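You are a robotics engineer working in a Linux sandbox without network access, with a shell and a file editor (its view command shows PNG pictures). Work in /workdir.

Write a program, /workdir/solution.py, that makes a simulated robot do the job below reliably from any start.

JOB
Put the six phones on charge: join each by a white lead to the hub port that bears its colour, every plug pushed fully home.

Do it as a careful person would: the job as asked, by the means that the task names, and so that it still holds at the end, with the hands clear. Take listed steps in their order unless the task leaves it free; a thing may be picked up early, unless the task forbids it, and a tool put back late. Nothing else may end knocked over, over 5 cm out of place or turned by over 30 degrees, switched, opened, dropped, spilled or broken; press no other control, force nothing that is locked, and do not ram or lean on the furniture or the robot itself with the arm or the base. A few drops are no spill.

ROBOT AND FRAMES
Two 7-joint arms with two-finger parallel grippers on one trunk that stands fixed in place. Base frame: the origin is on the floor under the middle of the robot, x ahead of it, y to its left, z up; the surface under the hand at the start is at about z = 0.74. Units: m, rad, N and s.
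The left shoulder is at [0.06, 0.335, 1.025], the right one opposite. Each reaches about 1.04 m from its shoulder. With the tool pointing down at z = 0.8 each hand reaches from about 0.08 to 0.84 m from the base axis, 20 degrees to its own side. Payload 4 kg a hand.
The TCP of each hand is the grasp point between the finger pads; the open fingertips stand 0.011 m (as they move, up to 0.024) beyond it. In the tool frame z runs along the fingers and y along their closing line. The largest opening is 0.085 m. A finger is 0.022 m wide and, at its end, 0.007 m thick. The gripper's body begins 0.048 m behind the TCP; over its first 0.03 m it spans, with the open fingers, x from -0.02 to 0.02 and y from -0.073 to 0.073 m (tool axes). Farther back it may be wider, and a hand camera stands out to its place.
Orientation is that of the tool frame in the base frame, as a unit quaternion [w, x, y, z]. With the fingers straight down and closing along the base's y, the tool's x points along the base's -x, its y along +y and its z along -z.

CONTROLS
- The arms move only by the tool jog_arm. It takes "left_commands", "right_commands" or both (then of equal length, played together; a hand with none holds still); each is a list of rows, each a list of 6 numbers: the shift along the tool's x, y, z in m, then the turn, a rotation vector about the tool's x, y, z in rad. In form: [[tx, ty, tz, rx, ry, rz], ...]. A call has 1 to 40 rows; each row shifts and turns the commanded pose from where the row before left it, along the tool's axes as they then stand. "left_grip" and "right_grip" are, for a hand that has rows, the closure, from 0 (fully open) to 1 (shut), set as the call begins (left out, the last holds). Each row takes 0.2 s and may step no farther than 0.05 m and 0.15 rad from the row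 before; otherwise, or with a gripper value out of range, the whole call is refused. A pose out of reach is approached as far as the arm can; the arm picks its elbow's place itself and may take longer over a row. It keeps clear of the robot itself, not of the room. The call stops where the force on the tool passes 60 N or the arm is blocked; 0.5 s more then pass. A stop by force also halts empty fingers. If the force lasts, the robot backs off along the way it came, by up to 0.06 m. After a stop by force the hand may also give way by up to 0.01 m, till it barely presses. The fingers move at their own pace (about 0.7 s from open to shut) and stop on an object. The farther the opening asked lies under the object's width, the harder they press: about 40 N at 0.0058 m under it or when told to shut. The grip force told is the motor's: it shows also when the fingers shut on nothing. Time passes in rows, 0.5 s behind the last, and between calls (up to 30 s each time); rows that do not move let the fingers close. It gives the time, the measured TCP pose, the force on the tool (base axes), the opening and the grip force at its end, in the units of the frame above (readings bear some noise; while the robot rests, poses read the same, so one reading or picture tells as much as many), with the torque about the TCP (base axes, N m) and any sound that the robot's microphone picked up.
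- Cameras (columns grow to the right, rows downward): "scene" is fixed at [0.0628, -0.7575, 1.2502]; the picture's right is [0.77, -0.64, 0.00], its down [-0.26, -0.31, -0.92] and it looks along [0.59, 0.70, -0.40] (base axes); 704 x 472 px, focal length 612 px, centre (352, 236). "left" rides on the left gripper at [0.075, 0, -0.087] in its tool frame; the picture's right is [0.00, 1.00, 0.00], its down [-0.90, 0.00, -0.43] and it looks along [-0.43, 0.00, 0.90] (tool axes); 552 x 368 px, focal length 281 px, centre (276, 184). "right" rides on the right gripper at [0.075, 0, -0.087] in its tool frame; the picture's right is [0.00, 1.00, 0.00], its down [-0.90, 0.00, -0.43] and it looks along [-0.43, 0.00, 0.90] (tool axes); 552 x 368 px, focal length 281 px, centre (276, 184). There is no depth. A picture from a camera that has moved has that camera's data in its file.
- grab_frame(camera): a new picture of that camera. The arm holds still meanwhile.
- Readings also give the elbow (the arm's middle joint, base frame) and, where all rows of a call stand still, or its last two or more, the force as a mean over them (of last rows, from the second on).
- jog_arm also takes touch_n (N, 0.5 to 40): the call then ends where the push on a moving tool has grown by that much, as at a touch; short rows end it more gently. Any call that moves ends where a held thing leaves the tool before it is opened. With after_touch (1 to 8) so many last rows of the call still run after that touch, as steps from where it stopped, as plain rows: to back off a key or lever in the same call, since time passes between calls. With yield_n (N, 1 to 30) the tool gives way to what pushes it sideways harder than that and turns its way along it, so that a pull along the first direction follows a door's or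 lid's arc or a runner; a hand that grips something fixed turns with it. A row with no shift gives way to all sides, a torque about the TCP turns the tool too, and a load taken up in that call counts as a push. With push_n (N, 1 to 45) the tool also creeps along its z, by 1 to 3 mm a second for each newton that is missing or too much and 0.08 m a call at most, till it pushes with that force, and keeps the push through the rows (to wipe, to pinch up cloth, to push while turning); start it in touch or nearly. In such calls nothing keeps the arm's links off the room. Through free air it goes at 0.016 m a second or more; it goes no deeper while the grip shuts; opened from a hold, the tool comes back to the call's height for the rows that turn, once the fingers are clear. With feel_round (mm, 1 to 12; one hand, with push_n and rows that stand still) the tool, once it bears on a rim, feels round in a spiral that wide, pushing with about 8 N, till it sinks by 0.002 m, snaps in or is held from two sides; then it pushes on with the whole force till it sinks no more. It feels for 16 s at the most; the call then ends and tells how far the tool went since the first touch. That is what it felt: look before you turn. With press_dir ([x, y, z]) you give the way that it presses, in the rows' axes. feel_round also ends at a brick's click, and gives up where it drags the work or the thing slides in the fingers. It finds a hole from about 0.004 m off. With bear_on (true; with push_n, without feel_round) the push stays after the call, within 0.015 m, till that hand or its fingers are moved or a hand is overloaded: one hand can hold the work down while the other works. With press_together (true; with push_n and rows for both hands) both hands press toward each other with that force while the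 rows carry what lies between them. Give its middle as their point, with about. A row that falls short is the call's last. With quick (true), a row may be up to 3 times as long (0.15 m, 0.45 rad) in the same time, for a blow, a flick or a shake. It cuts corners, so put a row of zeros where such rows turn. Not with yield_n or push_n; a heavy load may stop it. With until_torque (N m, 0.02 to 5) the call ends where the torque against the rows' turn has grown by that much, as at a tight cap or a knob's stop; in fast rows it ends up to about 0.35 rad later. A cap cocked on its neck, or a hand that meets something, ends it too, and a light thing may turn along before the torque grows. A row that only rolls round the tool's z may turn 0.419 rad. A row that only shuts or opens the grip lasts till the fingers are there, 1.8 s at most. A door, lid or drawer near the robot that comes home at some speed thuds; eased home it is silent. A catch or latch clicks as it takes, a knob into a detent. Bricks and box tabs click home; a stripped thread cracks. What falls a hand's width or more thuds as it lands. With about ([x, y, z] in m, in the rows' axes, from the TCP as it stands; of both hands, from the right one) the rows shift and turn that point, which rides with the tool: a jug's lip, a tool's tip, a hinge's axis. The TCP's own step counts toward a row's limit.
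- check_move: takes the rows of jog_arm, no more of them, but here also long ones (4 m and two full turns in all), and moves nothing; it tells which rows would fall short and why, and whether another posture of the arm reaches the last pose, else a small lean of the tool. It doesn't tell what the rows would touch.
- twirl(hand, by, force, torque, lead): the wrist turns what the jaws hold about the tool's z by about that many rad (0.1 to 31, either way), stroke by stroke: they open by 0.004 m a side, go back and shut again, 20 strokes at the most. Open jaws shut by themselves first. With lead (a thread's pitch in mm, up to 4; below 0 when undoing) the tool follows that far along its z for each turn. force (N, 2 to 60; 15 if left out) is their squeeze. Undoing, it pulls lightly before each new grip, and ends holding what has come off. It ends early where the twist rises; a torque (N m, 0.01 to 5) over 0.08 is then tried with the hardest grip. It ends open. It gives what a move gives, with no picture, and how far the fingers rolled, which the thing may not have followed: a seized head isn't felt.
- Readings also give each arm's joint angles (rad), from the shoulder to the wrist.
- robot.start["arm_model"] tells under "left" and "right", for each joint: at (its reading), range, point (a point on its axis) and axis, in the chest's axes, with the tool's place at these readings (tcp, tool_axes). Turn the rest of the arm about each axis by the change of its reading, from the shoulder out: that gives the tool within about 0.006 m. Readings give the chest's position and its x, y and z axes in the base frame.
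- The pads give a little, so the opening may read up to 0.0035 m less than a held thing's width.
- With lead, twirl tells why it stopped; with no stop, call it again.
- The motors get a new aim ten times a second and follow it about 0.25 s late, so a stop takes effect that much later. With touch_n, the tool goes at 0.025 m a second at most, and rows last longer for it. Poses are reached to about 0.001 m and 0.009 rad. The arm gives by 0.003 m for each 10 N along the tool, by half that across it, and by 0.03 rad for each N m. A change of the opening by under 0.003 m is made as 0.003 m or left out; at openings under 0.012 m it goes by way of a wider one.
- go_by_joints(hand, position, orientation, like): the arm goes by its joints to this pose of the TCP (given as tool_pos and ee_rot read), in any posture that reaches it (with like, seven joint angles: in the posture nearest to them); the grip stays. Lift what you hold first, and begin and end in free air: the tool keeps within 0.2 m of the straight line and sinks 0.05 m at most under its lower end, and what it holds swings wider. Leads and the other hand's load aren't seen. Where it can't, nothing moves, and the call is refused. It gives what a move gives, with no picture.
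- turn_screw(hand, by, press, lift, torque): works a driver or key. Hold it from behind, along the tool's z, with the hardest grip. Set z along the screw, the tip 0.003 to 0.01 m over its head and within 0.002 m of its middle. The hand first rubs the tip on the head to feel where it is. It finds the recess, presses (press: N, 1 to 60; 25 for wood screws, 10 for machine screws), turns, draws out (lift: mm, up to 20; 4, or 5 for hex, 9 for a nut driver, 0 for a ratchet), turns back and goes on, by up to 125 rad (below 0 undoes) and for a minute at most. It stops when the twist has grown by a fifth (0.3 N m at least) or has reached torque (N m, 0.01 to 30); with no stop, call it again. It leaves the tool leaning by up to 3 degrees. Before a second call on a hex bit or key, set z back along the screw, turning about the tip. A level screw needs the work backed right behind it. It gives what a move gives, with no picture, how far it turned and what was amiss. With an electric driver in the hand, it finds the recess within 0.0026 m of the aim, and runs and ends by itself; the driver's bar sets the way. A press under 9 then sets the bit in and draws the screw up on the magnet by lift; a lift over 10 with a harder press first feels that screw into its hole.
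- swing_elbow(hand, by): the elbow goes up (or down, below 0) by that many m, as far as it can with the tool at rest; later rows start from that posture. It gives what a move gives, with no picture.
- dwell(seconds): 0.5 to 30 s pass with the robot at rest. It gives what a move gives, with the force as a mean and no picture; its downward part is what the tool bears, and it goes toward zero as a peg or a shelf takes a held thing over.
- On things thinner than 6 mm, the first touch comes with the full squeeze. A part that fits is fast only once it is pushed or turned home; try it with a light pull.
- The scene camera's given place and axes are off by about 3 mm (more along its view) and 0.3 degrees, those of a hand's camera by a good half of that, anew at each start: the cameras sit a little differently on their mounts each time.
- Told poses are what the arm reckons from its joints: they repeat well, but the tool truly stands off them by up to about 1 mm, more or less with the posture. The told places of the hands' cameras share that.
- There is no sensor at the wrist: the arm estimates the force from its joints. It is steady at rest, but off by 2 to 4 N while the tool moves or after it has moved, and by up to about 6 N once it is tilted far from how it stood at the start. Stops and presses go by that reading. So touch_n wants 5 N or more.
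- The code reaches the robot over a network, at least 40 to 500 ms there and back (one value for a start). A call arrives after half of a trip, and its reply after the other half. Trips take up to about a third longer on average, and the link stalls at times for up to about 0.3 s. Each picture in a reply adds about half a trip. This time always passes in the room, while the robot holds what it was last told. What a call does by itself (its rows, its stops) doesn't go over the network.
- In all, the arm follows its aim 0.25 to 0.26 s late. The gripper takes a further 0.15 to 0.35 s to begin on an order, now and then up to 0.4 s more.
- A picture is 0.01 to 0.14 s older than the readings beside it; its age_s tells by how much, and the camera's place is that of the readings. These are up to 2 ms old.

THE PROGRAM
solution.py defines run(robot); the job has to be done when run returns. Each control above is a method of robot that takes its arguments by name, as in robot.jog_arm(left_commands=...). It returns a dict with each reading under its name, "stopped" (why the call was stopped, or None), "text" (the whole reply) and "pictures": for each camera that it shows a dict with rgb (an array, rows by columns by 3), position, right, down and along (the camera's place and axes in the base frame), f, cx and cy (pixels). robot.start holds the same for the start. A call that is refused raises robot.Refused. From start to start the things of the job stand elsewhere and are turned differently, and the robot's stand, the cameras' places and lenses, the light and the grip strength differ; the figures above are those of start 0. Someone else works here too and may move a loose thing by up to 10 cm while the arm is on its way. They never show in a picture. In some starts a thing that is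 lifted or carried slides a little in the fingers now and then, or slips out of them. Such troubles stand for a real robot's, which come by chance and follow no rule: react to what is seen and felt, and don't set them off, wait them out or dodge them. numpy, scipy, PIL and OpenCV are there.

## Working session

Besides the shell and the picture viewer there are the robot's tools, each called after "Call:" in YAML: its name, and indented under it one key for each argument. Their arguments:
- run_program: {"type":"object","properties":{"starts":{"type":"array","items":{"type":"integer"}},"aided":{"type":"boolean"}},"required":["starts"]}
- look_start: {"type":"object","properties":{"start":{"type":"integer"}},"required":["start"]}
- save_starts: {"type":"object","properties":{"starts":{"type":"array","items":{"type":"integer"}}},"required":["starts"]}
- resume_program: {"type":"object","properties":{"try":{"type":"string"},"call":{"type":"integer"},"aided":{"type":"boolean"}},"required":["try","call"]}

Start 0 reads:
t: 0.0
left_tool_pos: [0.4172, 0.1933, 1.1294]
left_ee_rot: [0.0, 0.0, 1.0, 0.0]
left_ft_force: [0.0, 0.0, 0.0]
left_moment: [0.0, 0.0, 0.0]
left_width: 0.0853
left_grasp_force: 0.1
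left_joint angles: [0.002, 0.192, -0.456, 1.4, 0.084, 1.571, 2.691]
left_elbow: [0.1371, 0.336, 1.438]
right_tool_pos: [0.4029, -0.2216, 1.0943]
right_ee_rot: [0.001, -0.001, 1.0, 0.001]
right_ft_force: [0.0, 0.0, 0.0]
right_moment: [0.0, 0.0, 0.0]
right_width: 0.0853
right_grasp_force: 0.0
right_joint angles: [-0.663, 0.335, -1.312, 1.557, 0.325, 1.497, 2.482]
right_elbow: [0.1589, -0.4201, 1.4241]
chest position: [-0.0, 0.0, 1.0248]
chest axes: [[1.0, 0.0004, 0.0], [-0.0004, 1.0, 0.0], [0.0, 0.0, 1.0]]
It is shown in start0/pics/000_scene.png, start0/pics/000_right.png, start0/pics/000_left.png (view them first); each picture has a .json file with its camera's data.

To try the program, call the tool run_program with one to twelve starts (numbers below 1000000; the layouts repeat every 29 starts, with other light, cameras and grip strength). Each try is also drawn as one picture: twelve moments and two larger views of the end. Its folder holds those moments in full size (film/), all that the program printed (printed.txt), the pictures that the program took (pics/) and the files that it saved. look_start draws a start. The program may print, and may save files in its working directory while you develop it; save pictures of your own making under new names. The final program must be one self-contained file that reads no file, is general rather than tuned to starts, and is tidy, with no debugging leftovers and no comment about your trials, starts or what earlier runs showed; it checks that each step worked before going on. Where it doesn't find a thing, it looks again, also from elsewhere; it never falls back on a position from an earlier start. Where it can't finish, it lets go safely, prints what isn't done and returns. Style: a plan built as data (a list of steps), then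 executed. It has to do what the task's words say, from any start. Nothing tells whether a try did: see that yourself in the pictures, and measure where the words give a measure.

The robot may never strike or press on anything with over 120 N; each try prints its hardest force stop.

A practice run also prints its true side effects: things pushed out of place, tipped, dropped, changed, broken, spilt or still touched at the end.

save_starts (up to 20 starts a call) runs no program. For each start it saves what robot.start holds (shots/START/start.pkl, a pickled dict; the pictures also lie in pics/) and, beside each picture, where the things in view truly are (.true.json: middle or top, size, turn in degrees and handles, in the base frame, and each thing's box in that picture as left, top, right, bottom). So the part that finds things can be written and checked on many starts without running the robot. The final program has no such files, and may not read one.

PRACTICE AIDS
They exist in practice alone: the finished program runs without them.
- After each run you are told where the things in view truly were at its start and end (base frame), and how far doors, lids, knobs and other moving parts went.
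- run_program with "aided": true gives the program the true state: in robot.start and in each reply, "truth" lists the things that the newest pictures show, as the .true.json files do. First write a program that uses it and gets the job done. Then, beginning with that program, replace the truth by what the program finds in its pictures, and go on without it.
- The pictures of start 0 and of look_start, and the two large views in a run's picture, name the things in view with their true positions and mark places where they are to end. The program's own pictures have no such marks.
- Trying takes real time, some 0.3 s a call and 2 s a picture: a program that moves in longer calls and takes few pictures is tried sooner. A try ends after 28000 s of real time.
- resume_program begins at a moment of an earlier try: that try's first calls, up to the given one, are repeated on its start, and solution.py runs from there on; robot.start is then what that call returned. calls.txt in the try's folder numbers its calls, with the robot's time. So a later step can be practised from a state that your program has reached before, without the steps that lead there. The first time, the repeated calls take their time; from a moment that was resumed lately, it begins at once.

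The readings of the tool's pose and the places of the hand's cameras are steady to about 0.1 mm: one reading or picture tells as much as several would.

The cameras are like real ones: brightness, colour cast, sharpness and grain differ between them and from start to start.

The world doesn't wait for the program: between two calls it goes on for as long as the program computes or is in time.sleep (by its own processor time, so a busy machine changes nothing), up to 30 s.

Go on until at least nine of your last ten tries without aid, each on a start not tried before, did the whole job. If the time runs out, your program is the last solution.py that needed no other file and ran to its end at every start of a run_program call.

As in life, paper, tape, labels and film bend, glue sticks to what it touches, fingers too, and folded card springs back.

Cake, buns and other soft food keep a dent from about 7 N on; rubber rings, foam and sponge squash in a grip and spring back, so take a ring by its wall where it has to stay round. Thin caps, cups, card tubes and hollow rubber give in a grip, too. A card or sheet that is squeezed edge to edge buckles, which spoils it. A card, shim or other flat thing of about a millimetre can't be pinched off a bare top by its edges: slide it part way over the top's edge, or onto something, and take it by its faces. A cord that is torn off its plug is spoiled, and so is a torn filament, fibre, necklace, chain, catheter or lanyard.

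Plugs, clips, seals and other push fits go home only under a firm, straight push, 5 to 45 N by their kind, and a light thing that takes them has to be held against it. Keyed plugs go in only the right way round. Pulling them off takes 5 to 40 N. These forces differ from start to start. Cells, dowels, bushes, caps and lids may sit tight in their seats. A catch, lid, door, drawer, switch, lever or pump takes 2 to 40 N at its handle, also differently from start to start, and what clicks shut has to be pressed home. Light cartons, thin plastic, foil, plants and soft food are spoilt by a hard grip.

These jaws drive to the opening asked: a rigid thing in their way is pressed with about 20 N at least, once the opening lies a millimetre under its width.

```bash
cd /workdir; ls -laR . | head -50; cat start0/pics/*.json; nproc; free -g; python3 -c "import sys; print(sys.version)"; pip list 2>/dev/null
```

```text
.:
total 16
drwxr-xr-x  4 agent agent 4096 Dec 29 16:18 .
drwxr-xr-x 22 root  root  4096 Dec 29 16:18 ..
drwxr-xr-x  2 agent agent 4096 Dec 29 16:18 pics
drwxr-xr-x  3 agent agent 4096 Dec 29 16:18 start0

./pics:
total 8
drwxr-xr-x 2 agent agent 4096 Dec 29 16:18 .
drwxr-xr-x 4 agent agent 4096 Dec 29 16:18 ..

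./start0:
total 12
drwxr-xr-x 3 agent agent 4096 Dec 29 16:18 .
drwxr-xr-x 4 agent agent 4096 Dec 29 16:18 ..
drwxr-xr-x 2 agent agent 4096 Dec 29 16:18 pics

./start0/pics:
total 1056
drwxr-xr-x 2 agent agent   4096 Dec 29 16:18 .
drwxr-xr-x 3 agent agent   4096 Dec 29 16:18 ..
-rw-r--r-- 1 agent agent    194 Jan  1  1970 000_left.json
-rw-r--r-- 1 agent agent 333757 Jan  1  1970 000_left.png
-rw-r--r-- 1 agent agent    196 Jan  1  1970 000_right.json
-rw-r--r-- 1 agent agent 296179 Jan  1  1970 000_right.png
-rw-r--r-- 1 agent agent    198 Jan  1  1970 000_scene.json
-rw-r--r-- 1 agent agent 423050 Jan  1  1970 000_scene.png
{"position": [0.3429, 0.1941, 1.217], "right": [0.0002, 1.0, 0.0008], "down": [0.9027, -0.0005, 0.4302], "along": [0.4302, 0.0007, -0.9027], "f": 281.1, "cx": 276.0, "cy": 184.0, "age_s": 0.078}{"position": [0.3278, -0.2216, 1.1806], "right": [-0.0002, 1.0, 0.0021], "down": [0.9017, -0.0008, 0.4322], "along": [0.4322, 0.002, -0.9017], "f": 281.1, "cx": 276.0, "cy": 184.0, "age_s": 0.068}{"position": [0.0628, -0.7575, 1.2502], "right": [0.7659, -0.643, 0.0], "down": [-0.2581, -0.3075, -0.9159], "along": [0.5889, 0.7015, -0.4015], "f": 612.4, "cx": 352.0, "cy": 236.0, "age_s": 0.069}2
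               total        used        free      shared  buff/cache   available
Mem:               3           0           3           0           0           3
Swap:              0           0           0
3.13.15 (main, Aug  5 2026, 12:25:43) [GCC 15.3.0]
```

View /workdir/start0/pics/000_scene.png

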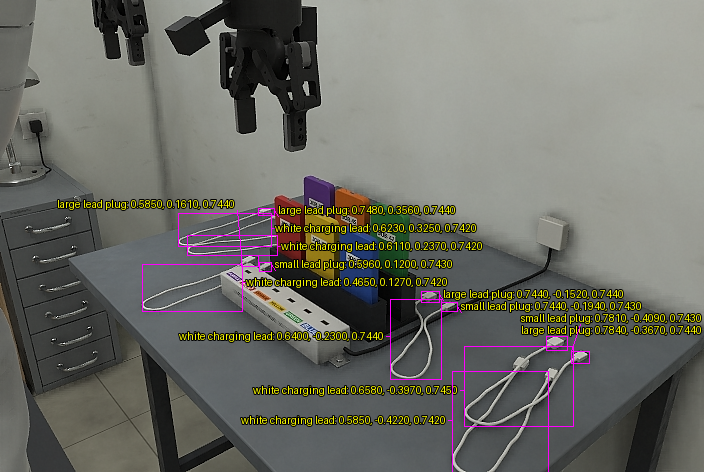

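View /workdir/start0/pics/000_right.png

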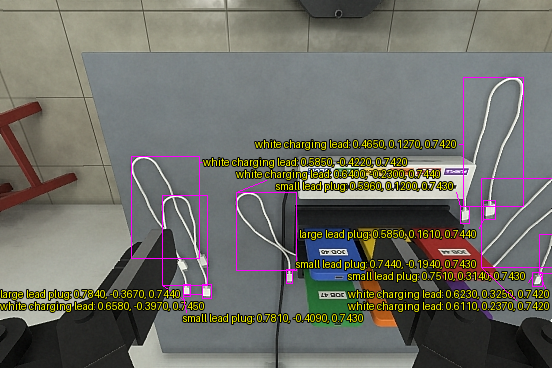

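View /workdir/start0/pics/000_left.png

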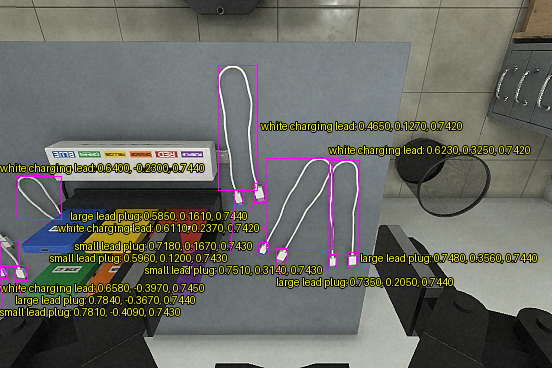

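Call:
save_starts:
  starts: [0,1,2,3,4,5,6,7,8,9,10,11,12,13,14,15,16,17,18,19]

```text
shots/0: start.pkl, pics/000_scene.true.json, pics/000_right.true.json, pics/000_left.true.json
shots/1: start.pkl, pics/000_scene.true.json, pics/000_right.true.json, pics/000_left.true.json
shots/2: start.pkl, pics/000_scene.true.json, pics/000_right.true.json, pics/000_left.true.json
shots/3: start.pkl, pics/000_scene.true.json, pics/000_right.true.json, pics/000_left.true.json
shots/4: start.pkl, pics/000_scene.true.json, pics/000_right.true.json, pics/000_left.true.json
shots/5: start.pkl, pics/000_scene.true.json, pics/000_right.true.json, pics/000_left.true.json
shots/6: start.pkl, pics/000_scene.true.json, pics/000_right.true.json, pics/000_left.true.json
shots/7: start.pkl, pics/000_scene.true.json, pics/000_right.true.json, pics/000_left.true.json
shots/8: start.pkl, pics/000_scene.true.json, pics/000_right.true.json, pics/000_left.true.json
shots/9: start.pkl, pics/000_scene.true.json, pics/000_right.true.json, pics/000_left.true.json
shots/10: start.pkl, pics/000_scene.true.json, pics/000_right.true.json, pics/000_left.true.json
shots/11: start.pkl, pics/000_scene.true.json, pics/000_right.true.json, pics/000_left.true.json
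shots/12: start.pkl, pics/000_scene.true.json, pics/000_right.true.json, pics/000_left.true.json
shots/13: start.pkl, pics/000_scene.true.json, pics/000_right.true.json, pics/000_left.true.json
shots/14: start.pkl, pics/000_scene.true.json, pics/000_right.true.json, pics/000_left.true.json
shots/15: start.pkl, pics/000_scene.true.json, pics/000_right.true.json, pics/000_left.true.json
shots/16: start.pkl, pics/000_scene.true.json, pics/000_right.true.json, pics/000_left.true.json
shots/17: start.pkl, pics/000_scene.true.json, pics/000_right.true.json, pics/000_left.true.json
shots/18: start.pkl, pics/000_scene.true.json, pics/000_right.true.json, pics/000_left.true.json
shots/19: start.pkl, pics/000_scene.true.json, pics/000_right.true.json, pics/000_left.true.json
```

```bash
cd /workdir; ls -la shots/0 shots/0/pics; for f in shots/0/pics/*.true.json; do echo $f; cat $f; echo; done; python3 -c "
import pickle
d=pickle.load(open('shots/0/start.pkl','rb'))
for k,v in d.items():
    if k=='pictures':
        for c,p in v.items(): print(c,{a:(b if a!='rgb' else b.shape) for a,b in p.items()})
    else: print(k,repr(v))
"; python3 -c "
import numpy, scipy, cv2, PIL
print(numpy.__version__, scipy.__version__, cv2.__version__, PIL.__version__)
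import pkgutil; print([m.name for m in pkgutil.iter_modules() if 'site-packages' in str(m.module_finder)])"
```

```text
shots/0:
total 2184
drwxr-xr-x  3 agent agent    4096 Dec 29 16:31 .
drwxr-xr-x 22 agent agent    4096 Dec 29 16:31 ..
drwxr-xr-x  2 agent agent    4096 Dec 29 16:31 pics
-rw-r--r--  1 agent agent 2220313 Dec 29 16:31 start.pkl

shots/0/pics:
total 1044
drwxr-xr-x 2 agent agent   4096 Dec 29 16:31 .
drwxr-xr-x 3 agent agent   4096 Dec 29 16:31 ..
-rw-r--r-- 1 agent agent    194 Jan  1  1970 000_left.json
-rw-r--r-- 1 agent agent 331278 Jan  1  1970 000_left.png
-rw-r--r-- 1 agent agent   3002 Jan  1  1970 000_left.true.json
-rw-r--r-- 1 agent agent    196 Jan  1  1970 000_right.json
-rw-r--r-- 1 agent agent 290368 Jan  1  1970 000_right.png
-rw-r--r-- 1 agent agent   2984 Jan  1  1970 000_right.true.json
-rw-r--r-- 1 agent agent    198 Jan  1  1970 000_scene.json
-rw-r--r-- 1 agent agent 411649 Jan  1  1970 000_scene.png
-rw-r--r-- 1 agent agent   3014 Jan  1  1970 000_scene.true.json
shots/0/pics/000_left.true.json
{"time_s": 0.0, "things": [{"name": "white charging lead", "centre": [0.623, 0.325, 0.742], "corners": [[0.528, 0.334, 0.742], [0.531, 0.303, 0.742], [0.735, 0.313, 0.743], [0.73, 0.355, 0.744]], "top_z": 0.744, "box": [329, 160, 359, 255]}, {"name": "large lead plug", "centre": [0.748, 0.356, 0.744], "size": [0.016, 0.008, 0.04], "yaw": -85.0, "tilt": 90, "foot_top_z": [0.74, 0.748], "box": [348, 252, 356, 267]}, {"name": "small lead plug", "centre": [0.751, 0.314, 0.743], "size": [0.012, 0.007, 0.036], "yaw": -85.0, "tilt": 90, "foot_top_z": [0.74, 0.747], "box": [329, 254, 336, 267]}, {"name": "white charging lead", "centre": [0.611, 0.237, 0.742], "corners": [[0.52, 0.263, 0.742], [0.704, 0.173, 0.743], [0.719, 0.213, 0.744], [0.532, 0.291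, 0.742]], "top_z": 0.744, "box": [266, 158, 332, 249]}, {"name": "large lead plug", "centre": [0.735, 0.205, 0.744], "size": [0.016, 0.008, 0.04], "yaw": -114.0, "tilt": 90, "foot_top_z": [0.74, 0.748], "box": [276, 248, 287, 263]}, {"name": "small lead plug", "centre": [0.718, 0.167, 0.743], "size": [0.012, 0.007, 0.036], "yaw": -114.0, "tilt": 90, "foot_top_z": [0.74, 0.747], "box": [259, 242, 268, 255]}, {"name": "white charging lead", "centre": [0.465, 0.127, 0.742], "corners": [[0.371, 0.139, 0.742], [0.373, 0.108, 0.742], [0.581, 0.116, 0.743], [0.568, 0.156, 0.744]], "top_z": 0.744, "box": [218, 65, 257, 190]}, {"name": "large lead plug", "centre": [0.585, 0.161, 0.744], "size": [0.016, 0.008, 0.04], "yaw": -75.0, "tilt": 90, "foot_top_z": [0.74, 0.748], "box": [254, 183, 265, 202]}, {"name": "small lead plug", "centre": [0.596, 0.12, 0.743], "size": [0.012, 0.007, 0.036], "yaw": -75.0, "tilt": 90, "foot_top_z": [0.74, 0.747], "box": [234, 189, 243, 205]}, {"name": "white charging lead", "centre": [0.64, -0.23, 0.744], "corners": [[0.554, -0.267, 0.742], [0.572, -0.292, 0.742], [0.728, -0.195, 0.744], [0.726, -0.153, 0.744]], "top_z": 0.748, "box": [17, 176, 61, 219]}, {"name": "large lead plug", "centre": [0.744, -0.152, 0.744], "size": [0.016, 0.008, 0.04], "yaw": -89.0, "tilt": 90, "foot_top_z": [0.74, 0.748]}, {"name": "small lead plug", "centre": [0.744, -0.194, 0.743], "size": [0.012, 0.007, 0.036], "yaw": -89.0, "tilt": 90, "foot_top_z": [0.74, 0.747]}, {"name": "white charging lead", "centre": [0.658, -0.397, 0.745], "corners": [[0.565, -0.383, 0.743], [0.567, -0.417, 0.746], [0.765, -0.408, 0.743], [0.766, -0.366, 0.744]], "top_z": 0.751, "box": [0, 241, 19, 266]}, {"name": "large lead plug", "centre": [0.784, -0.367, 0.744], "size": [0.016, 0.008, 0.04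], "yaw": -94.0, "tilt": 90, "foot_top_z": [0.74, 0.748], "box": [15, 265, 27, 280]}, {"name": "small lead plug", "centre": [0.781, -0.409, 0.743], "size": [0.012, 0.007, 0.036], "yaw": -94.0, "tilt": 90, "foot_top_z": [0.74, 0.747], "box": [0, 265, 7, 278]}, {"name": "white charging lead", "centre": [0.585, -0.422, 0.742], "corners": [[0.49, -0.43, 0.742], [0.499, -0.46, 0.742], [0.698, -0.412, 0.743], [0.684, -0.372, 0.744]], "top_z": 0.744}]}
shots/0/pics/000_right.true.json
{"time_s": 0.0, "things": [{"name": "white charging lead", "centre": [0.623, 0.325, 0.742], "corners": [[0.528, 0.334, 0.742], [0.531, 0.303, 0.742], [0.735, 0.313, 0.743], [0.73, 0.355, 0.744]], "top_z": 0.744, "box": [539, 234, 552, 273]}, {"name": "large lead plug", "centre": [0.748, 0.356, 0.744], "size": [0.016, 0.008, 0.04], "yaw": -85.0, "tilt": 90, "foot_top_z": [0.74, 0.748]}, {"name": "small lead plug", "centre": [0.751, 0.314, 0.743], "size": [0.012, 0.007, 0.036], "yaw": -85.0, "tilt": 90, "foot_top_z": [0.74, 0.747], "box": [532, 272, 542, 286]}, {"name": "white charging lead", "centre": [0.611, 0.237, 0.742], "corners": [[0.52, 0.263, 0.742], [0.704, 0.173, 0.743], [0.719, 0.213, 0.744], [0.532, 0.291, 0.742]], "top_z": 0.744, "box": [481, 178, 552, 267]}, {"name": "large lead plug", "centre": [0.735, 0.205, 0.744], "size": [0.016, 0.008, 0.04], "yaw": -114.0, "tilt": 90, "foot_top_z": [0.74, 0.748]}, {"name": "small lead plug", "centre": [0.718, 0.167, 0.743], "size": [0.012, 0.007, 0.036], "yaw": -114.0, "tilt": 90, "foot_top_z": [0.74, 0.747]}, {"name": "white charging lead", "centre": [0.465, 0.127, 0.742], "corners": [[0.371, 0.139, 0.742], [0.373, 0.108, 0.742], [0.581, 0.116, 0.743], [0.568, 0.156, 0.744]], "top_z": 0.744, "box": [463, 77, 523, 206]}, {"name": "large lead plug",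 "centre": [0.585, 0.161, 0.744], "size": [0.016, 0.008, 0.04], "yaw": -75.0, "tilt": 90, "foot_top_z": [0.74, 0.748], "box": [483, 200, 495, 219]}, {"name": "small lead plug", "centre": [0.596, 0.12, 0.743], "size": [0.012, 0.007, 0.036], "yaw": -75.0, "tilt": 90, "foot_top_z": [0.74, 0.747], "box": [460, 206, 469, 223]}, {"name": "white charging lead", "centre": [0.64, -0.23, 0.744], "corners": [[0.554, -0.267, 0.742], [0.572, -0.292, 0.742], [0.728, -0.195, 0.744], [0.726, -0.153, 0.744]], "top_z": 0.748, "box": [236, 192, 296, 270]}, {"name": "large lead plug", "centre": [0.744, -0.152, 0.744], "size": [0.016, 0.008, 0.04], "yaw": -89.0, "tilt": 90, "foot_top_z": [0.74, 0.748]}, {"name": "small lead plug", "centre": [0.744, -0.194, 0.743], "size": [0.012, 0.007, 0.036], "yaw": -89.0, "tilt": 90, "foot_top_z": [0.74, 0.747], "box": [286, 269, 292, 283]}, {"name": "white charging lead", "centre": [0.658, -0.397, 0.745], "corners": [[0.565, -0.383, 0.743], [0.567, -0.417, 0.746], [0.765, -0.408, 0.743], [0.766, -0.366, 0.744]], "top_z": 0.751, "box": [162, 195, 207, 285]}, {"name": "large lead plug", "centre": [0.784, -0.367, 0.744], "size": [0.016, 0.008, 0.04], "yaw": -94.0, "tilt": 90, "foot_top_z": [0.74, 0.748], "box": [202, 284, 211, 298]}, {"name": "small lead plug", "centre": [0.781, -0.409, 0.743], "size": [0.012, 0.007, 0.036], "yaw": -94.0, "tilt": 90, "foot_top_z": [0.74, 0.747], "box": [183, 284, 190, 296]}, {"name": "white charging lead", "centre": [0.585, -0.422, 0.742], "corners": [[0.49, -0.43, 0.742], [0.499, -0.46, 0.742], [0.698, -0.412, 0.743], [0.684, -0.372, 0.744]], "top_z": 0.744, "box": [131, 156, 199, 258]}]}
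shots/0/pics/000_scene.true.json
{"time_s": 0.0, "things": [{"name": "white charging lead", "centre": [0.623, 0.325, 0.742], "corners": [[0.528, 0.334, 0.742], [0.531, 0.303, 0.742], [0.735, 0.313, 0.743], [0.73, 0.355, 0.744]], "top_z": 0.744, "box": [178, 213, 271, 246]}, {"name": "large lead plug", "centre": [0.748, 0.356, 0.744], "size": [0.016, 0.008, 0.04], "yaw": -85.0, "tilt": 90, "foot_top_z": [0.74, 0.748], "box": [258, 208, 274, 215]}, {"name": "small lead plug", "centre": [0.751, 0.314, 0.743], "size": [0.012, 0.007, 0.036], "yaw": -85.0, "tilt": 90, "foot_top_z": [0.74, 0.747]}, {"name": "white charging lead", "centre": [0.611, 0.237, 0.742], "corners": [[0.52, 0.263, 0.742], [0.704, 0.173, 0.743], [0.719, 0.213, 0.744], [0.532, 0.291, 0.742]], "top_z": 0.744, "box": [187, 235, 277, 255]}, {"name": "large lead plug", "centre": [0.735, 0.205, 0.744], "size": [0.016, 0.008, 0.04], "yaw": -114.0, "tilt": 90, "foot_top_z": [0.74, 0.748]}, {"name": "small lead plug", "centre": [0.718, 0.167, 0.743], "size": [0.012, 0.007, 0.036], "yaw": -114.0, "tilt": 90, "foot_top_z": [0.74, 0.747]}, {"name": "white charging lead", "centre": [0.465, 0.127, 0.742], "corners": [[0.371, 0.139, 0.742], [0.373, 0.108, 0.742], [0.581, 0.116, 0.743], [0.568, 0.156, 0.744]], "top_z": 0.744, "box": [142, 264, 242, 311]}, {"name": "large lead plug", "centre": [0.585, 0.161, 0.744], "size": [0.016, 0.008, 0.04], "yaw": -75.0, "tilt": 90, "foot_top_z": [0.74, 0.748], "box": [241, 255, 258, 266]}, {"name": "small lead plug", "centre": [0.596, 0.12, 0.743], "size": [0.012, 0.007, 0.036], "yaw": -75.0, "tilt": 90, "foot_top_z": [0.74, 0.747], "box": [259, 262, 271, 271]}, {"name": "white charging lead", "centre": [0.64, -0.23, 0.744], "corners": [[0.554, -0.267, 0.742], [0.572, -0.292, 0.742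], [0.728, -0.195, 0.744], [0.726, -0.153, 0.744]], "top_z": 0.748, "box": [390, 299, 441, 379]}, {"name": "large lead plug", "centre": [0.744, -0.152, 0.744], "size": [0.016, 0.008, 0.04], "yaw": -89.0, "tilt": 90, "foot_top_z": [0.74, 0.748], "box": [421, 291, 439, 302]}, {"name": "small lead plug", "centre": [0.744, -0.194, 0.743], "size": [0.012, 0.007, 0.036], "yaw": -89.0, "tilt": 90, "foot_top_z": [0.74, 0.747], "box": [441, 302, 457, 311]}, {"name": "white charging lead", "centre": [0.658, -0.397, 0.745], "corners": [[0.565, -0.383, 0.743], [0.567, -0.417, 0.746], [0.765, -0.408, 0.743], [0.766, -0.366, 0.744]], "top_z": 0.751, "box": [464, 346, 573, 426]}, {"name": "large lead plug", "centre": [0.784, -0.367, 0.744], "size": [0.016, 0.008, 0.04], "yaw": -94.0, "tilt": 90, "foot_top_z": [0.74, 0.748], "box": [546, 336, 567, 350]}, {"name": "small lead plug", "centre": [0.781, -0.409, 0.743], "size": [0.012, 0.007, 0.036], "yaw": -94.0, "tilt": 90, "foot_top_z": [0.74, 0.747], "box": [571, 351, 589, 363]}, {"name": "white charging lead", "centre": [0.585, -0.422, 0.742], "corners": [[0.49, -0.43, 0.742], [0.499, -0.46, 0.742], [0.698, -0.412, 0.743], [0.684, -0.372, 0.744]], "top_z": 0.744, "box": [452, 371, 548, 472]}]}
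stopped None
text 't: 0.0\nleft_tool_pos: [0.4172, 0.1933, 1.1294]\nleft_ee_rot: [0.0, 0.0, 1.0, 0.0]\nleft_ft_force: [0.0, 0.0, 0.0]\nleft_moment: [0.0, 0.0, 0.0]\nleft_width: 0.0853\nleft_grasp_force: 0.1\nleft_joint angles: [0.002, 0.192, -0.456, 1.4, 0.084, 1.571, 2.691]\nleft_elbow: [0.1371, 0.336, 1.438]\nright_tool_pos: [0.4029, -0.2216, 1.0943]\nright_ee_rot: [0.001, -0.001, 1.0, 0.001]\nright_ft_force: [0.0, 0.0, 0.0]\nright_moment: [0.0, 0.0, 0.0]\nright_width: 0.0853\nright_grasp_force: 0.0\nright_joint angles: [-0.663, 0.335, -1.312, 1.557, 0.325, 1.497, 2.482]\nright_elbow: [0.1589, -0.4201, 1.4241]\nchest position: [-0.0, 0.0, 1.0248]\nchest axes: [[1.0, 0.0004, 0.0], [-0.0004, 1.0, 0.0], [0.0, 0.0, 1.0]]'
t 0.0
left_tool_pos [0.4172, 0.1933, 1.1294]
left_ee_rot [0.0, 0.0, 1.0, 0.0]
left_ft_force [0.0, 0.0, 0.0]
left_moment [0.0, 0.0, 0.0]
left_width 0.0853
left_grasp_force 0.1
left_joint angles [0.002, 0.192, -0.456, 1.4, 0.084, 1.571, 2.691]
left_elbow [0.1371, 0.336, 1.438]
right_tool_pos [0.4029, -0.2216, 1.0943]
right_ee_rot [0.001, -0.001, 1.0, 0.001]
right_ft_force [0.0, 0.0, 0.0]
right_moment [0.0, 0.0, 0.0]
right_width 0.0853
right_grasp_force 0.0
right_joint angles [-0.663, 0.335, -1.312, 1.557, 0.325, 1.497, 2.482]
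right_elbow [0.1589, -0.4201, 1.4241]
chest position [-0.0, 0.0, 1.0248]
chest axes [[1.0, 0.0004, 0.0], [-0.0004, 1.0, 0.0], [0.0, 0.0, 1.0]]
scene {'position': array([ 0.0628, -0.7575,  1.2502]), 'right': array([ 0.7659, -0.643 ,  0.    ]), 'down': array([-0.2581, -0.3075, -0.9159]), 'along': array([ 0.5889,  0.7015, -0.4015]), 'f': 612.4, 'cx': 352.0, 'cy': 236.0, 'age_s': 0.069, 'rgb': (472, 704, 3)}
right {'position': array([ 0.3278, -0.2216,  1.1806]), 'right': array([-2.0e-04,  1.0e+00,  2.1e-03]), 'down': array([ 9.017e-01, -8.000e-04,  4.322e-01]), 'along': array([ 0.4322,  0.002 , -0.9017]), 'f': 281.1, 'cx': 276.0, 'cy': 184.0, 'age_s': 0.068, 'rgb': (368, 552, 3)}
left {'position': array([0.3429, 0.1941, 1.217 ]), 'right': array([2.e-04, 1.e+00, 8.e-04]), 'down': array([ 9.027e-01, -5.000e-04,  4.302e-01]), 'along': array([ 4.302e-01,  7.000e-04, -9.027e-01]), 'f': 281.1, 'cx': 276.0, 'cy': 184.0, 'age_s': 0.078, 'rgb': (368, 552, 3)}
arm_model {'left': {'at': [0.00157, 0.19111, -0.45588, 1.39923, 0.08378, 1.57027, 2.69112], 'range': [[-3.05433, 3.05433], [-2.19911, 2.19911], [-3.05433, 3.05433], [0.03491, 2.53073], [-3.05433, 3.05433], [-2.04204, 2.04204], [-3.05433, 3.05433]], 'point': [[0.06, 0.33, -0.1284], [0.06, 0.3354, 0.0], [0.1, 0.3417, 0.2065], [0.1372, 0.3359, 0.4136], [0.3221, 0.2395, 0.4141], [0.4174, 0.1932, 0.414], [0.4173, 0.193, 0.2466]], 'axis': [[0.0, 0.0, -1.0], [0.0015, 1.0, 0.0], [0.19, -0.0003, 0.9818], [0.4336, 0.8972, -0.0837], [0.9003, -0.4352, -0.0005], [0.4352, 0.9003, -0.0001], [0.0001, -0.0001, -1.0]], 'slides': [False, False, False, False, False, False, False], 'tcp': [0.4174, 0.193, 0.1045], 'tool_axes': [[-1.0, -0.0003, -0.0001], [-0.0003, 1.0, -0.0001], [0.0001, -0.0001, -1.0]]}, 'right': {'at': [-0.66288, 0.33563, -1.31336,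 1.55771, 0.32481, 1.49679, 2.48221], 'range': [[-3.05433, 3.05433], [-2.19911, 2.19911], [-3.05433, 3.05433], [0.03491, 2.53073], [-3.05433, 3.05433], [-2.04204, 2.04204], [-3.05433, 3.05433]], 'point': [[0.06, -0.33, -0.1284], [0.0567, -0.3342, 0.0], [0.1074, -0.3819, 0.1986], [0.1584, -0.4197, 0.3993], [0.319, -0.2874, 0.3865], [0.4024, -0.2224, 0.3789], [0.4026, -0.222, 0.2114]], 'axis': [[0.0, 0.0, 1.0], [0.6154, 0.7882, 0.0], [-0.2596, 0.2027, -0.9442], [-0.563, 0.7627, 0.3185], [-0.788, -0.6115, 0.0715], [-0.6131, 0.79, 0.0002], [-0.0018, -0.0016, 1.0]], 'slides': [False, False, False, False, False, False, False], 'tcp': [0.4029, -0.2218, 0.0694], 'tool_axes': [[-1.0, -0.0007, -0.0018], [-0.0007, 1.0, 0.0016], [0.0018, 0.0016, -1.0]]}}
2.3.5 1.16.1 4.12.0 12.3.0
['OpenGL', 'PIL', 'absl', 'etils', 'fsspec', 'glfw', 'importlib_resources', 'mujoco', 'numpy', 'scipy', 'typing_extensions', 'zipp']
```

```bash
cd /workdir; mkdir -p v; cat > up.py <<'E'
import sys
from PIL import Image
a=sys.argv
im=Image.open(a[1]).convert('RGB')
if len(a)>4:
    im=im.crop(tuple(int(x) for x in a[4:8]))
s=float(a[3])
im.resize((int(im.width*s),int(im.height*s)),Image.BICUBIC).save(a[2])
E
python3 up.py shots/0/pics/000_scene.png v/a.png 4 180 150 520 400; python3 up.py shots/0/pics/000_left.png v/b.png 3 0 40 400 340; python3 - <<'E'
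from PIL import Image
W=Image.new('RGB',(704*3,472*3))
for i in range(9):
    W.paste(Image.open(f'/workdir/shots/{i+1}/pics/000_scene.png'),((i%3)*704,(i//3)*472))
W.save('/workdir/v/c.png')
E
```

```text
(no output)
```

View /workdir/v/a.png

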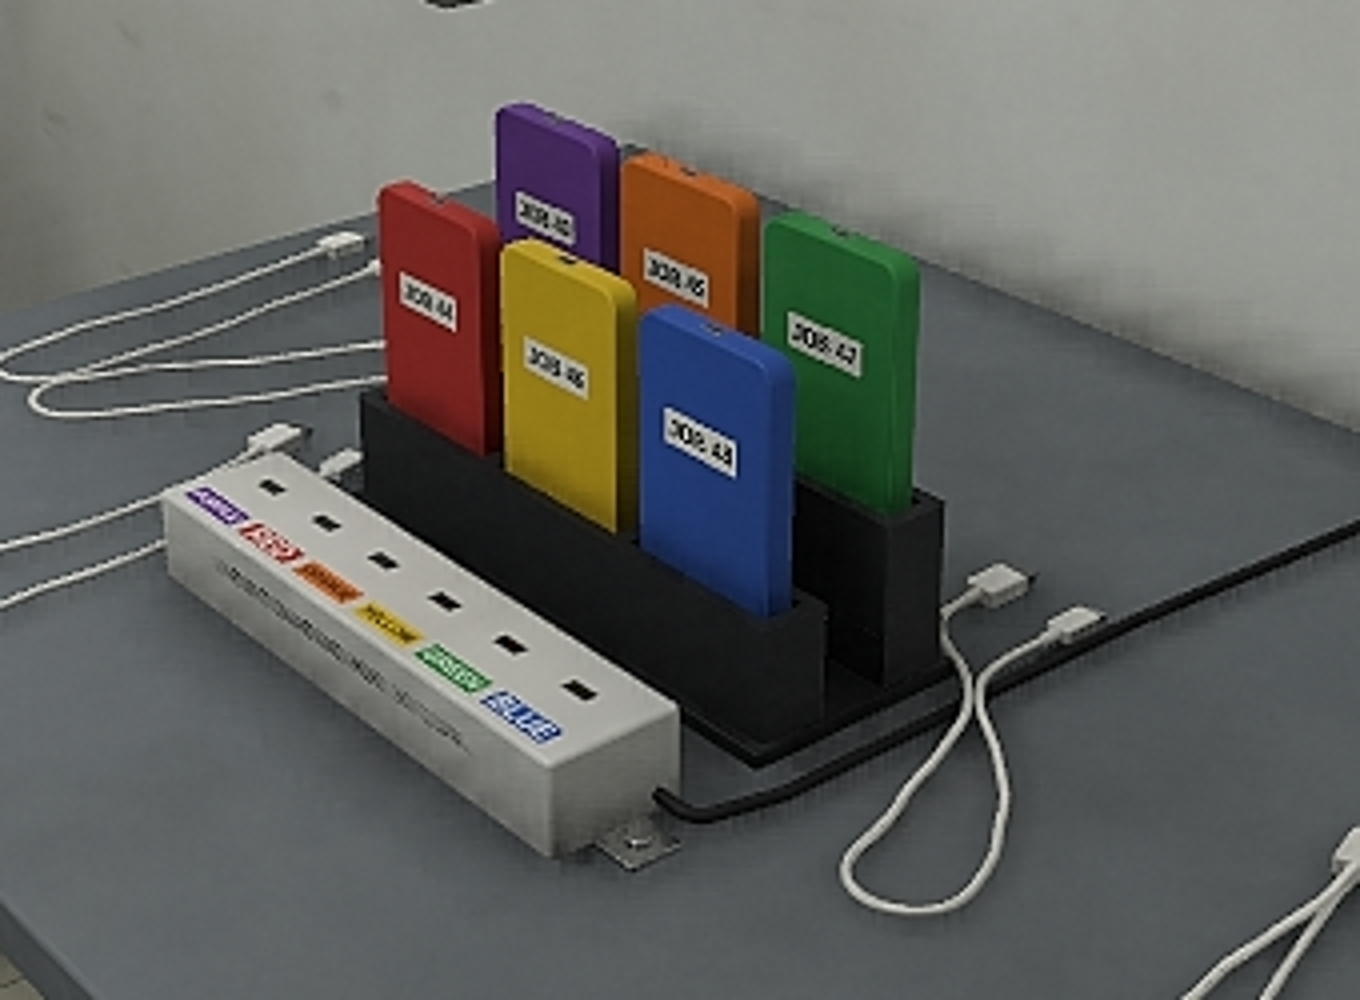

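View /workdir/v/b.png

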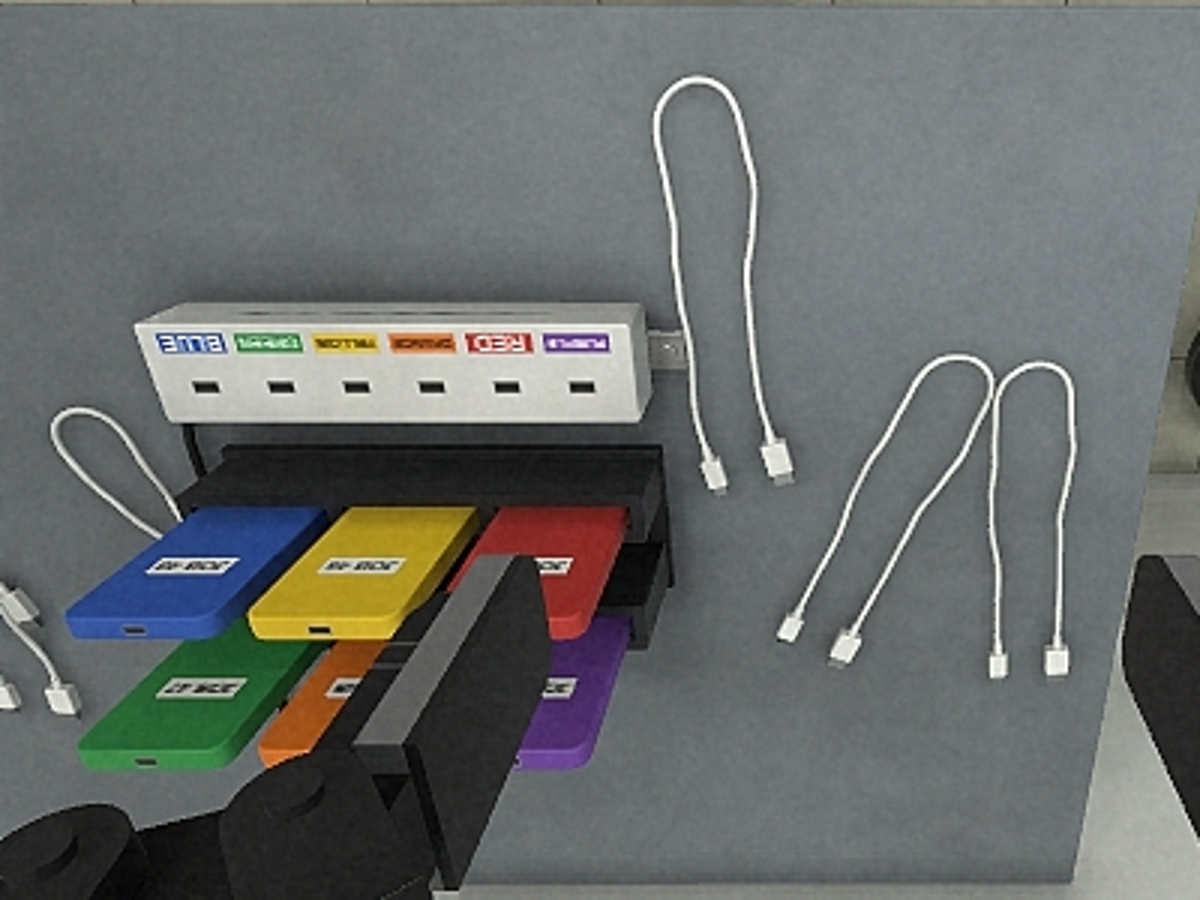

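View /workdir/v/c.png

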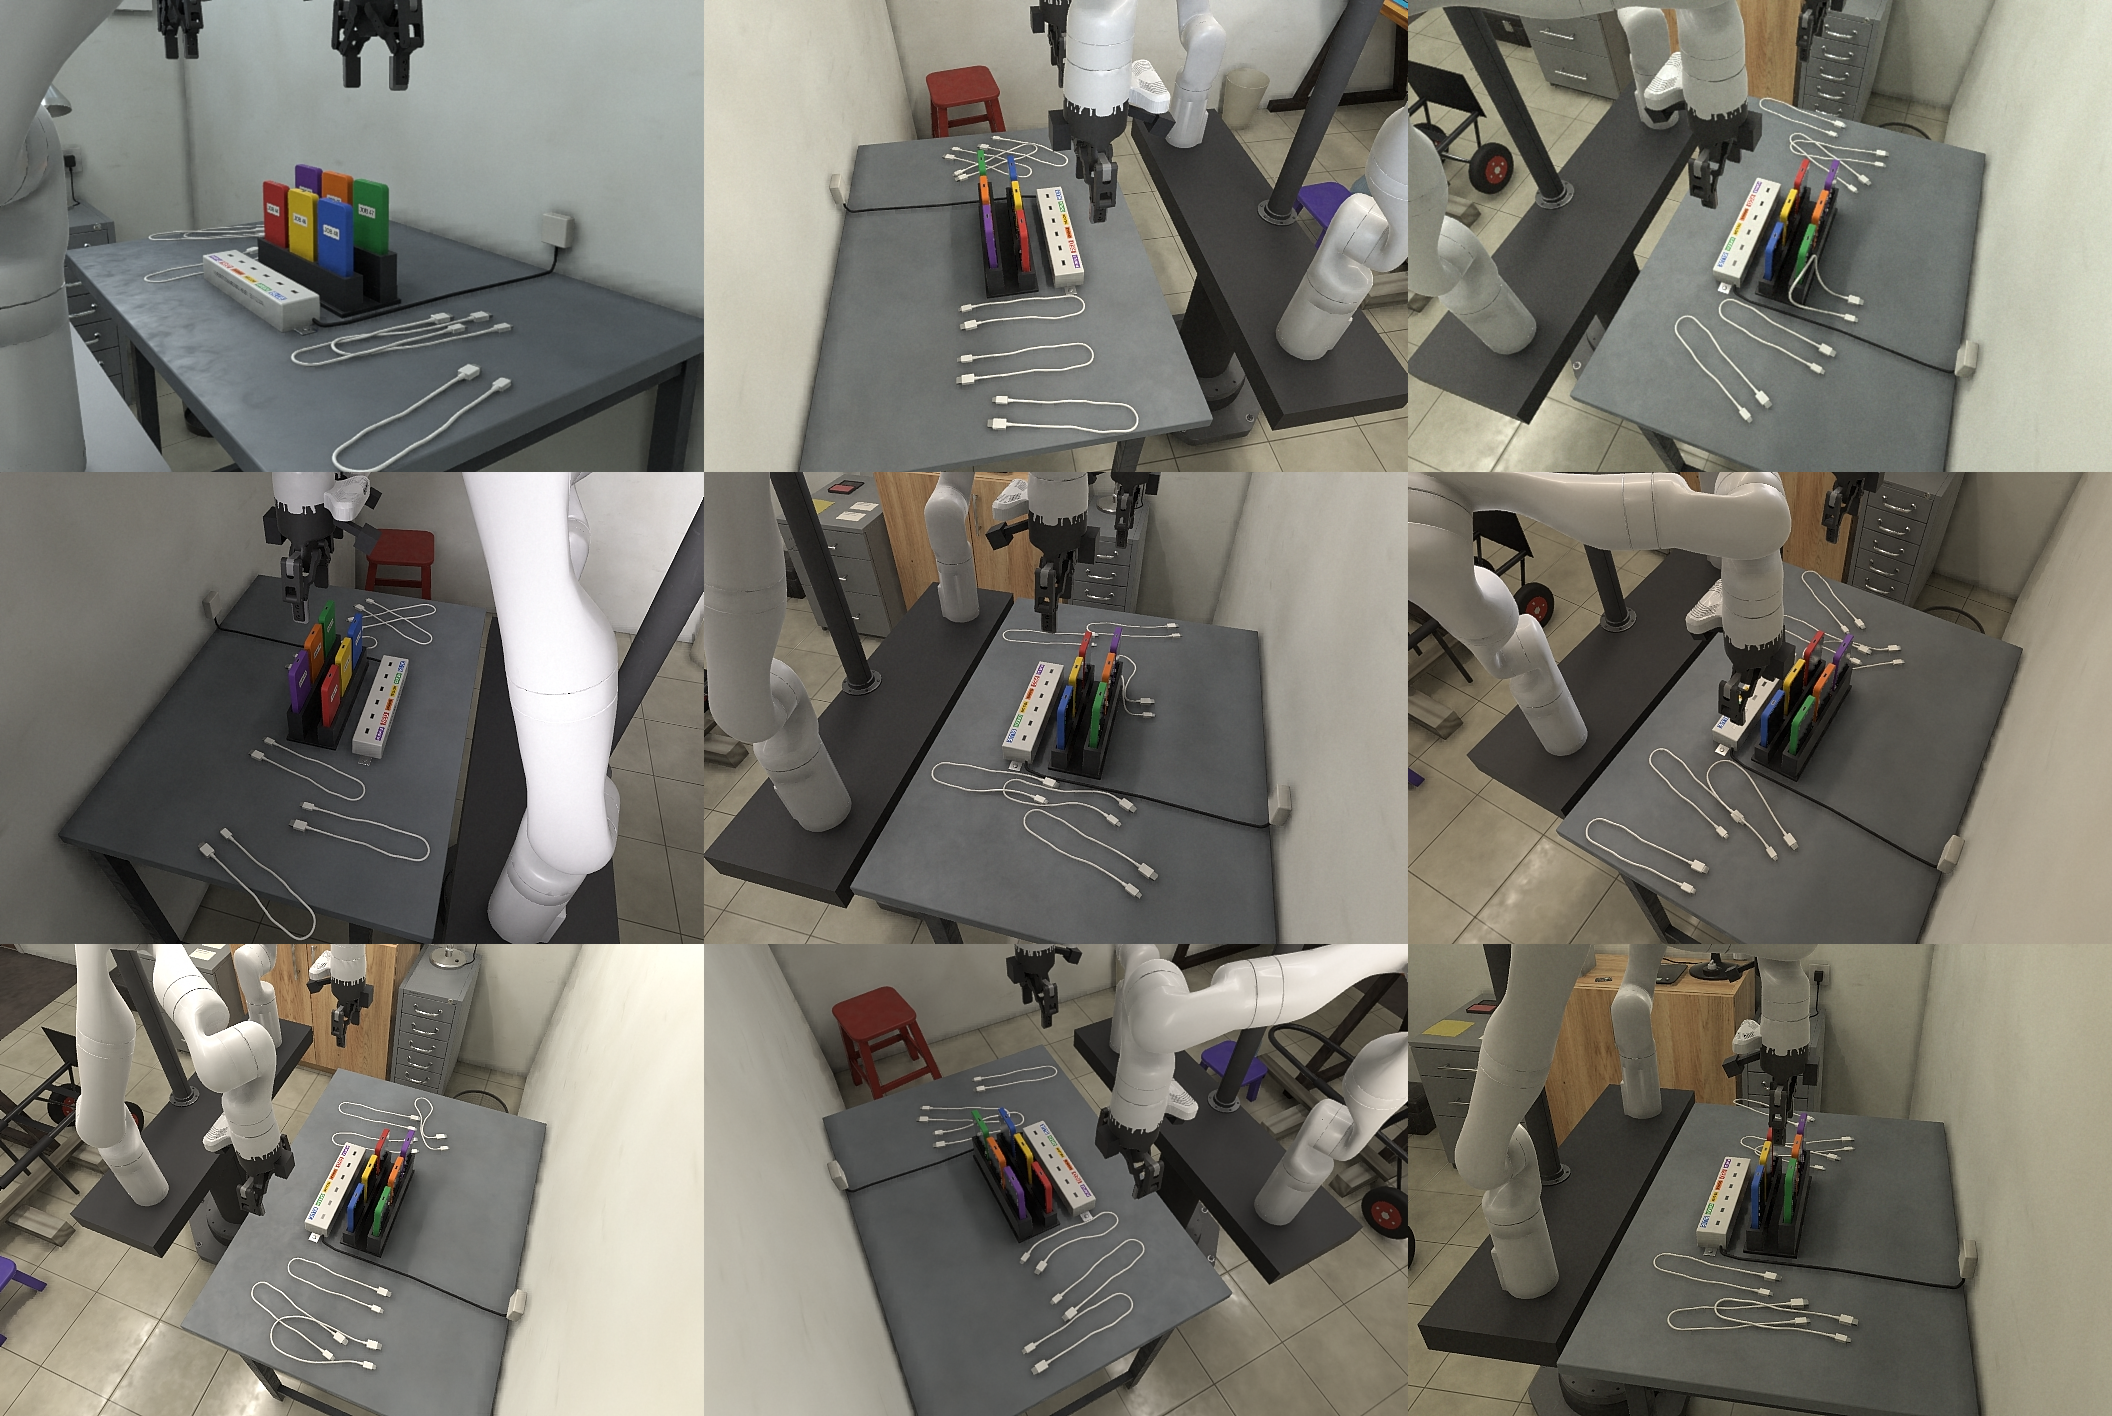

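Call:
save_starts:
  starts: [20,21,22,23,24,25,26,27,28,29,30,31,32,33,34,35,36,37,58,87]

```text
shots/20: start.pkl, pics/000_scene.true.json, pics/000_right.true.json, pics/000_left.true.json
shots/21: start.pkl, pics/000_scene.true.json, pics/000_right.true.json, pics/000_left.true.json
shots/22: start.pkl, pics/000_scene.true.json, pics/000_right.true.json, pics/000_left.true.json
shots/23: start.pkl, pics/000_scene.true.json, pics/000_right.true.json, pics/000_left.true.json
shots/24: start.pkl, pics/000_scene.true.json, pics/000_right.true.json, pics/000_left.true.json
shots/25: start.pkl, pics/000_scene.true.json, pics/000_right.true.json, pics/000_left.true.json
shots/26: start.pkl, pics/000_scene.true.json, pics/000_right.true.json, pics/000_left.true.json
shots/27: start.pkl, pics/000_scene.true.json, pics/000_right.true.json, pics/000_left.true.json
shots/28: start.pkl, pics/000_scene.true.json, pics/000_right.true.json, pics/000_left.true.json
shots/29: start.pkl, pics/000_scene.true.json, pics/000_right.true.json, pics/000_left.true.json
shots/30: start.pkl, pics/000_scene.true.json, pics/000_right.true.json, pics/000_left.true.json
shots/31: start.pkl, pics/000_scene.true.json, pics/000_right.true.json, pics/000_left.true.json
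shots/32: start.pkl, pics/000_scene.true.json, pics/000_right.true.json, pics/000_left.true.json
shots/33: start.pkl, pics/000_scene.true.json, pics/000_right.true.json, pics/000_left.true.json
shots/34: start.pkl, pics/000_scene.true.json, pics/000_right.true.json, pics/000_left.true.json
shots/35: start.pkl, pics/000_scene.true.json, pics/000_right.true.json, pics/000_left.true.json
shots/36: start.pkl, pics/000_scene.true.json, pics/000_right.true.json, pics/000_left.true.json
shots/37: start.pkl, pics/000_scene.true.json, pics/000_right.true.json, pics/000_left.true.json
shots/58: start.pkl, pics/000_scene.true.json, pics/000_right.true.json, pics/000_left.true.json
shots/87: start.pkl, pics/000_scene.true.json, pics/000_right.true.json, pics/000_left.true.json
```

```bash
cd /workdir; python3 - <<'E'
from PIL import Image, ImageDraw
for k in range(3):
    W=Image.new('RGB',(552*4,368*5))
    for i in range(10):
        s=k*10+i
        for j,c in enumerate(['right','left']):
            im=Image.open(f'/workdir/shots/{s}/pics/000_{c}.png').convert('RGB')
            ImageDraw.Draw(im).text((5,5),f'{s} {c}',fill='yellow',font_size=22)
            W.paste(im,((i%2)*1104+j*552,(i//2)*368))
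    W.save(f'/workdir/v/m{k}.png')
E
```

```text
(no output)
```

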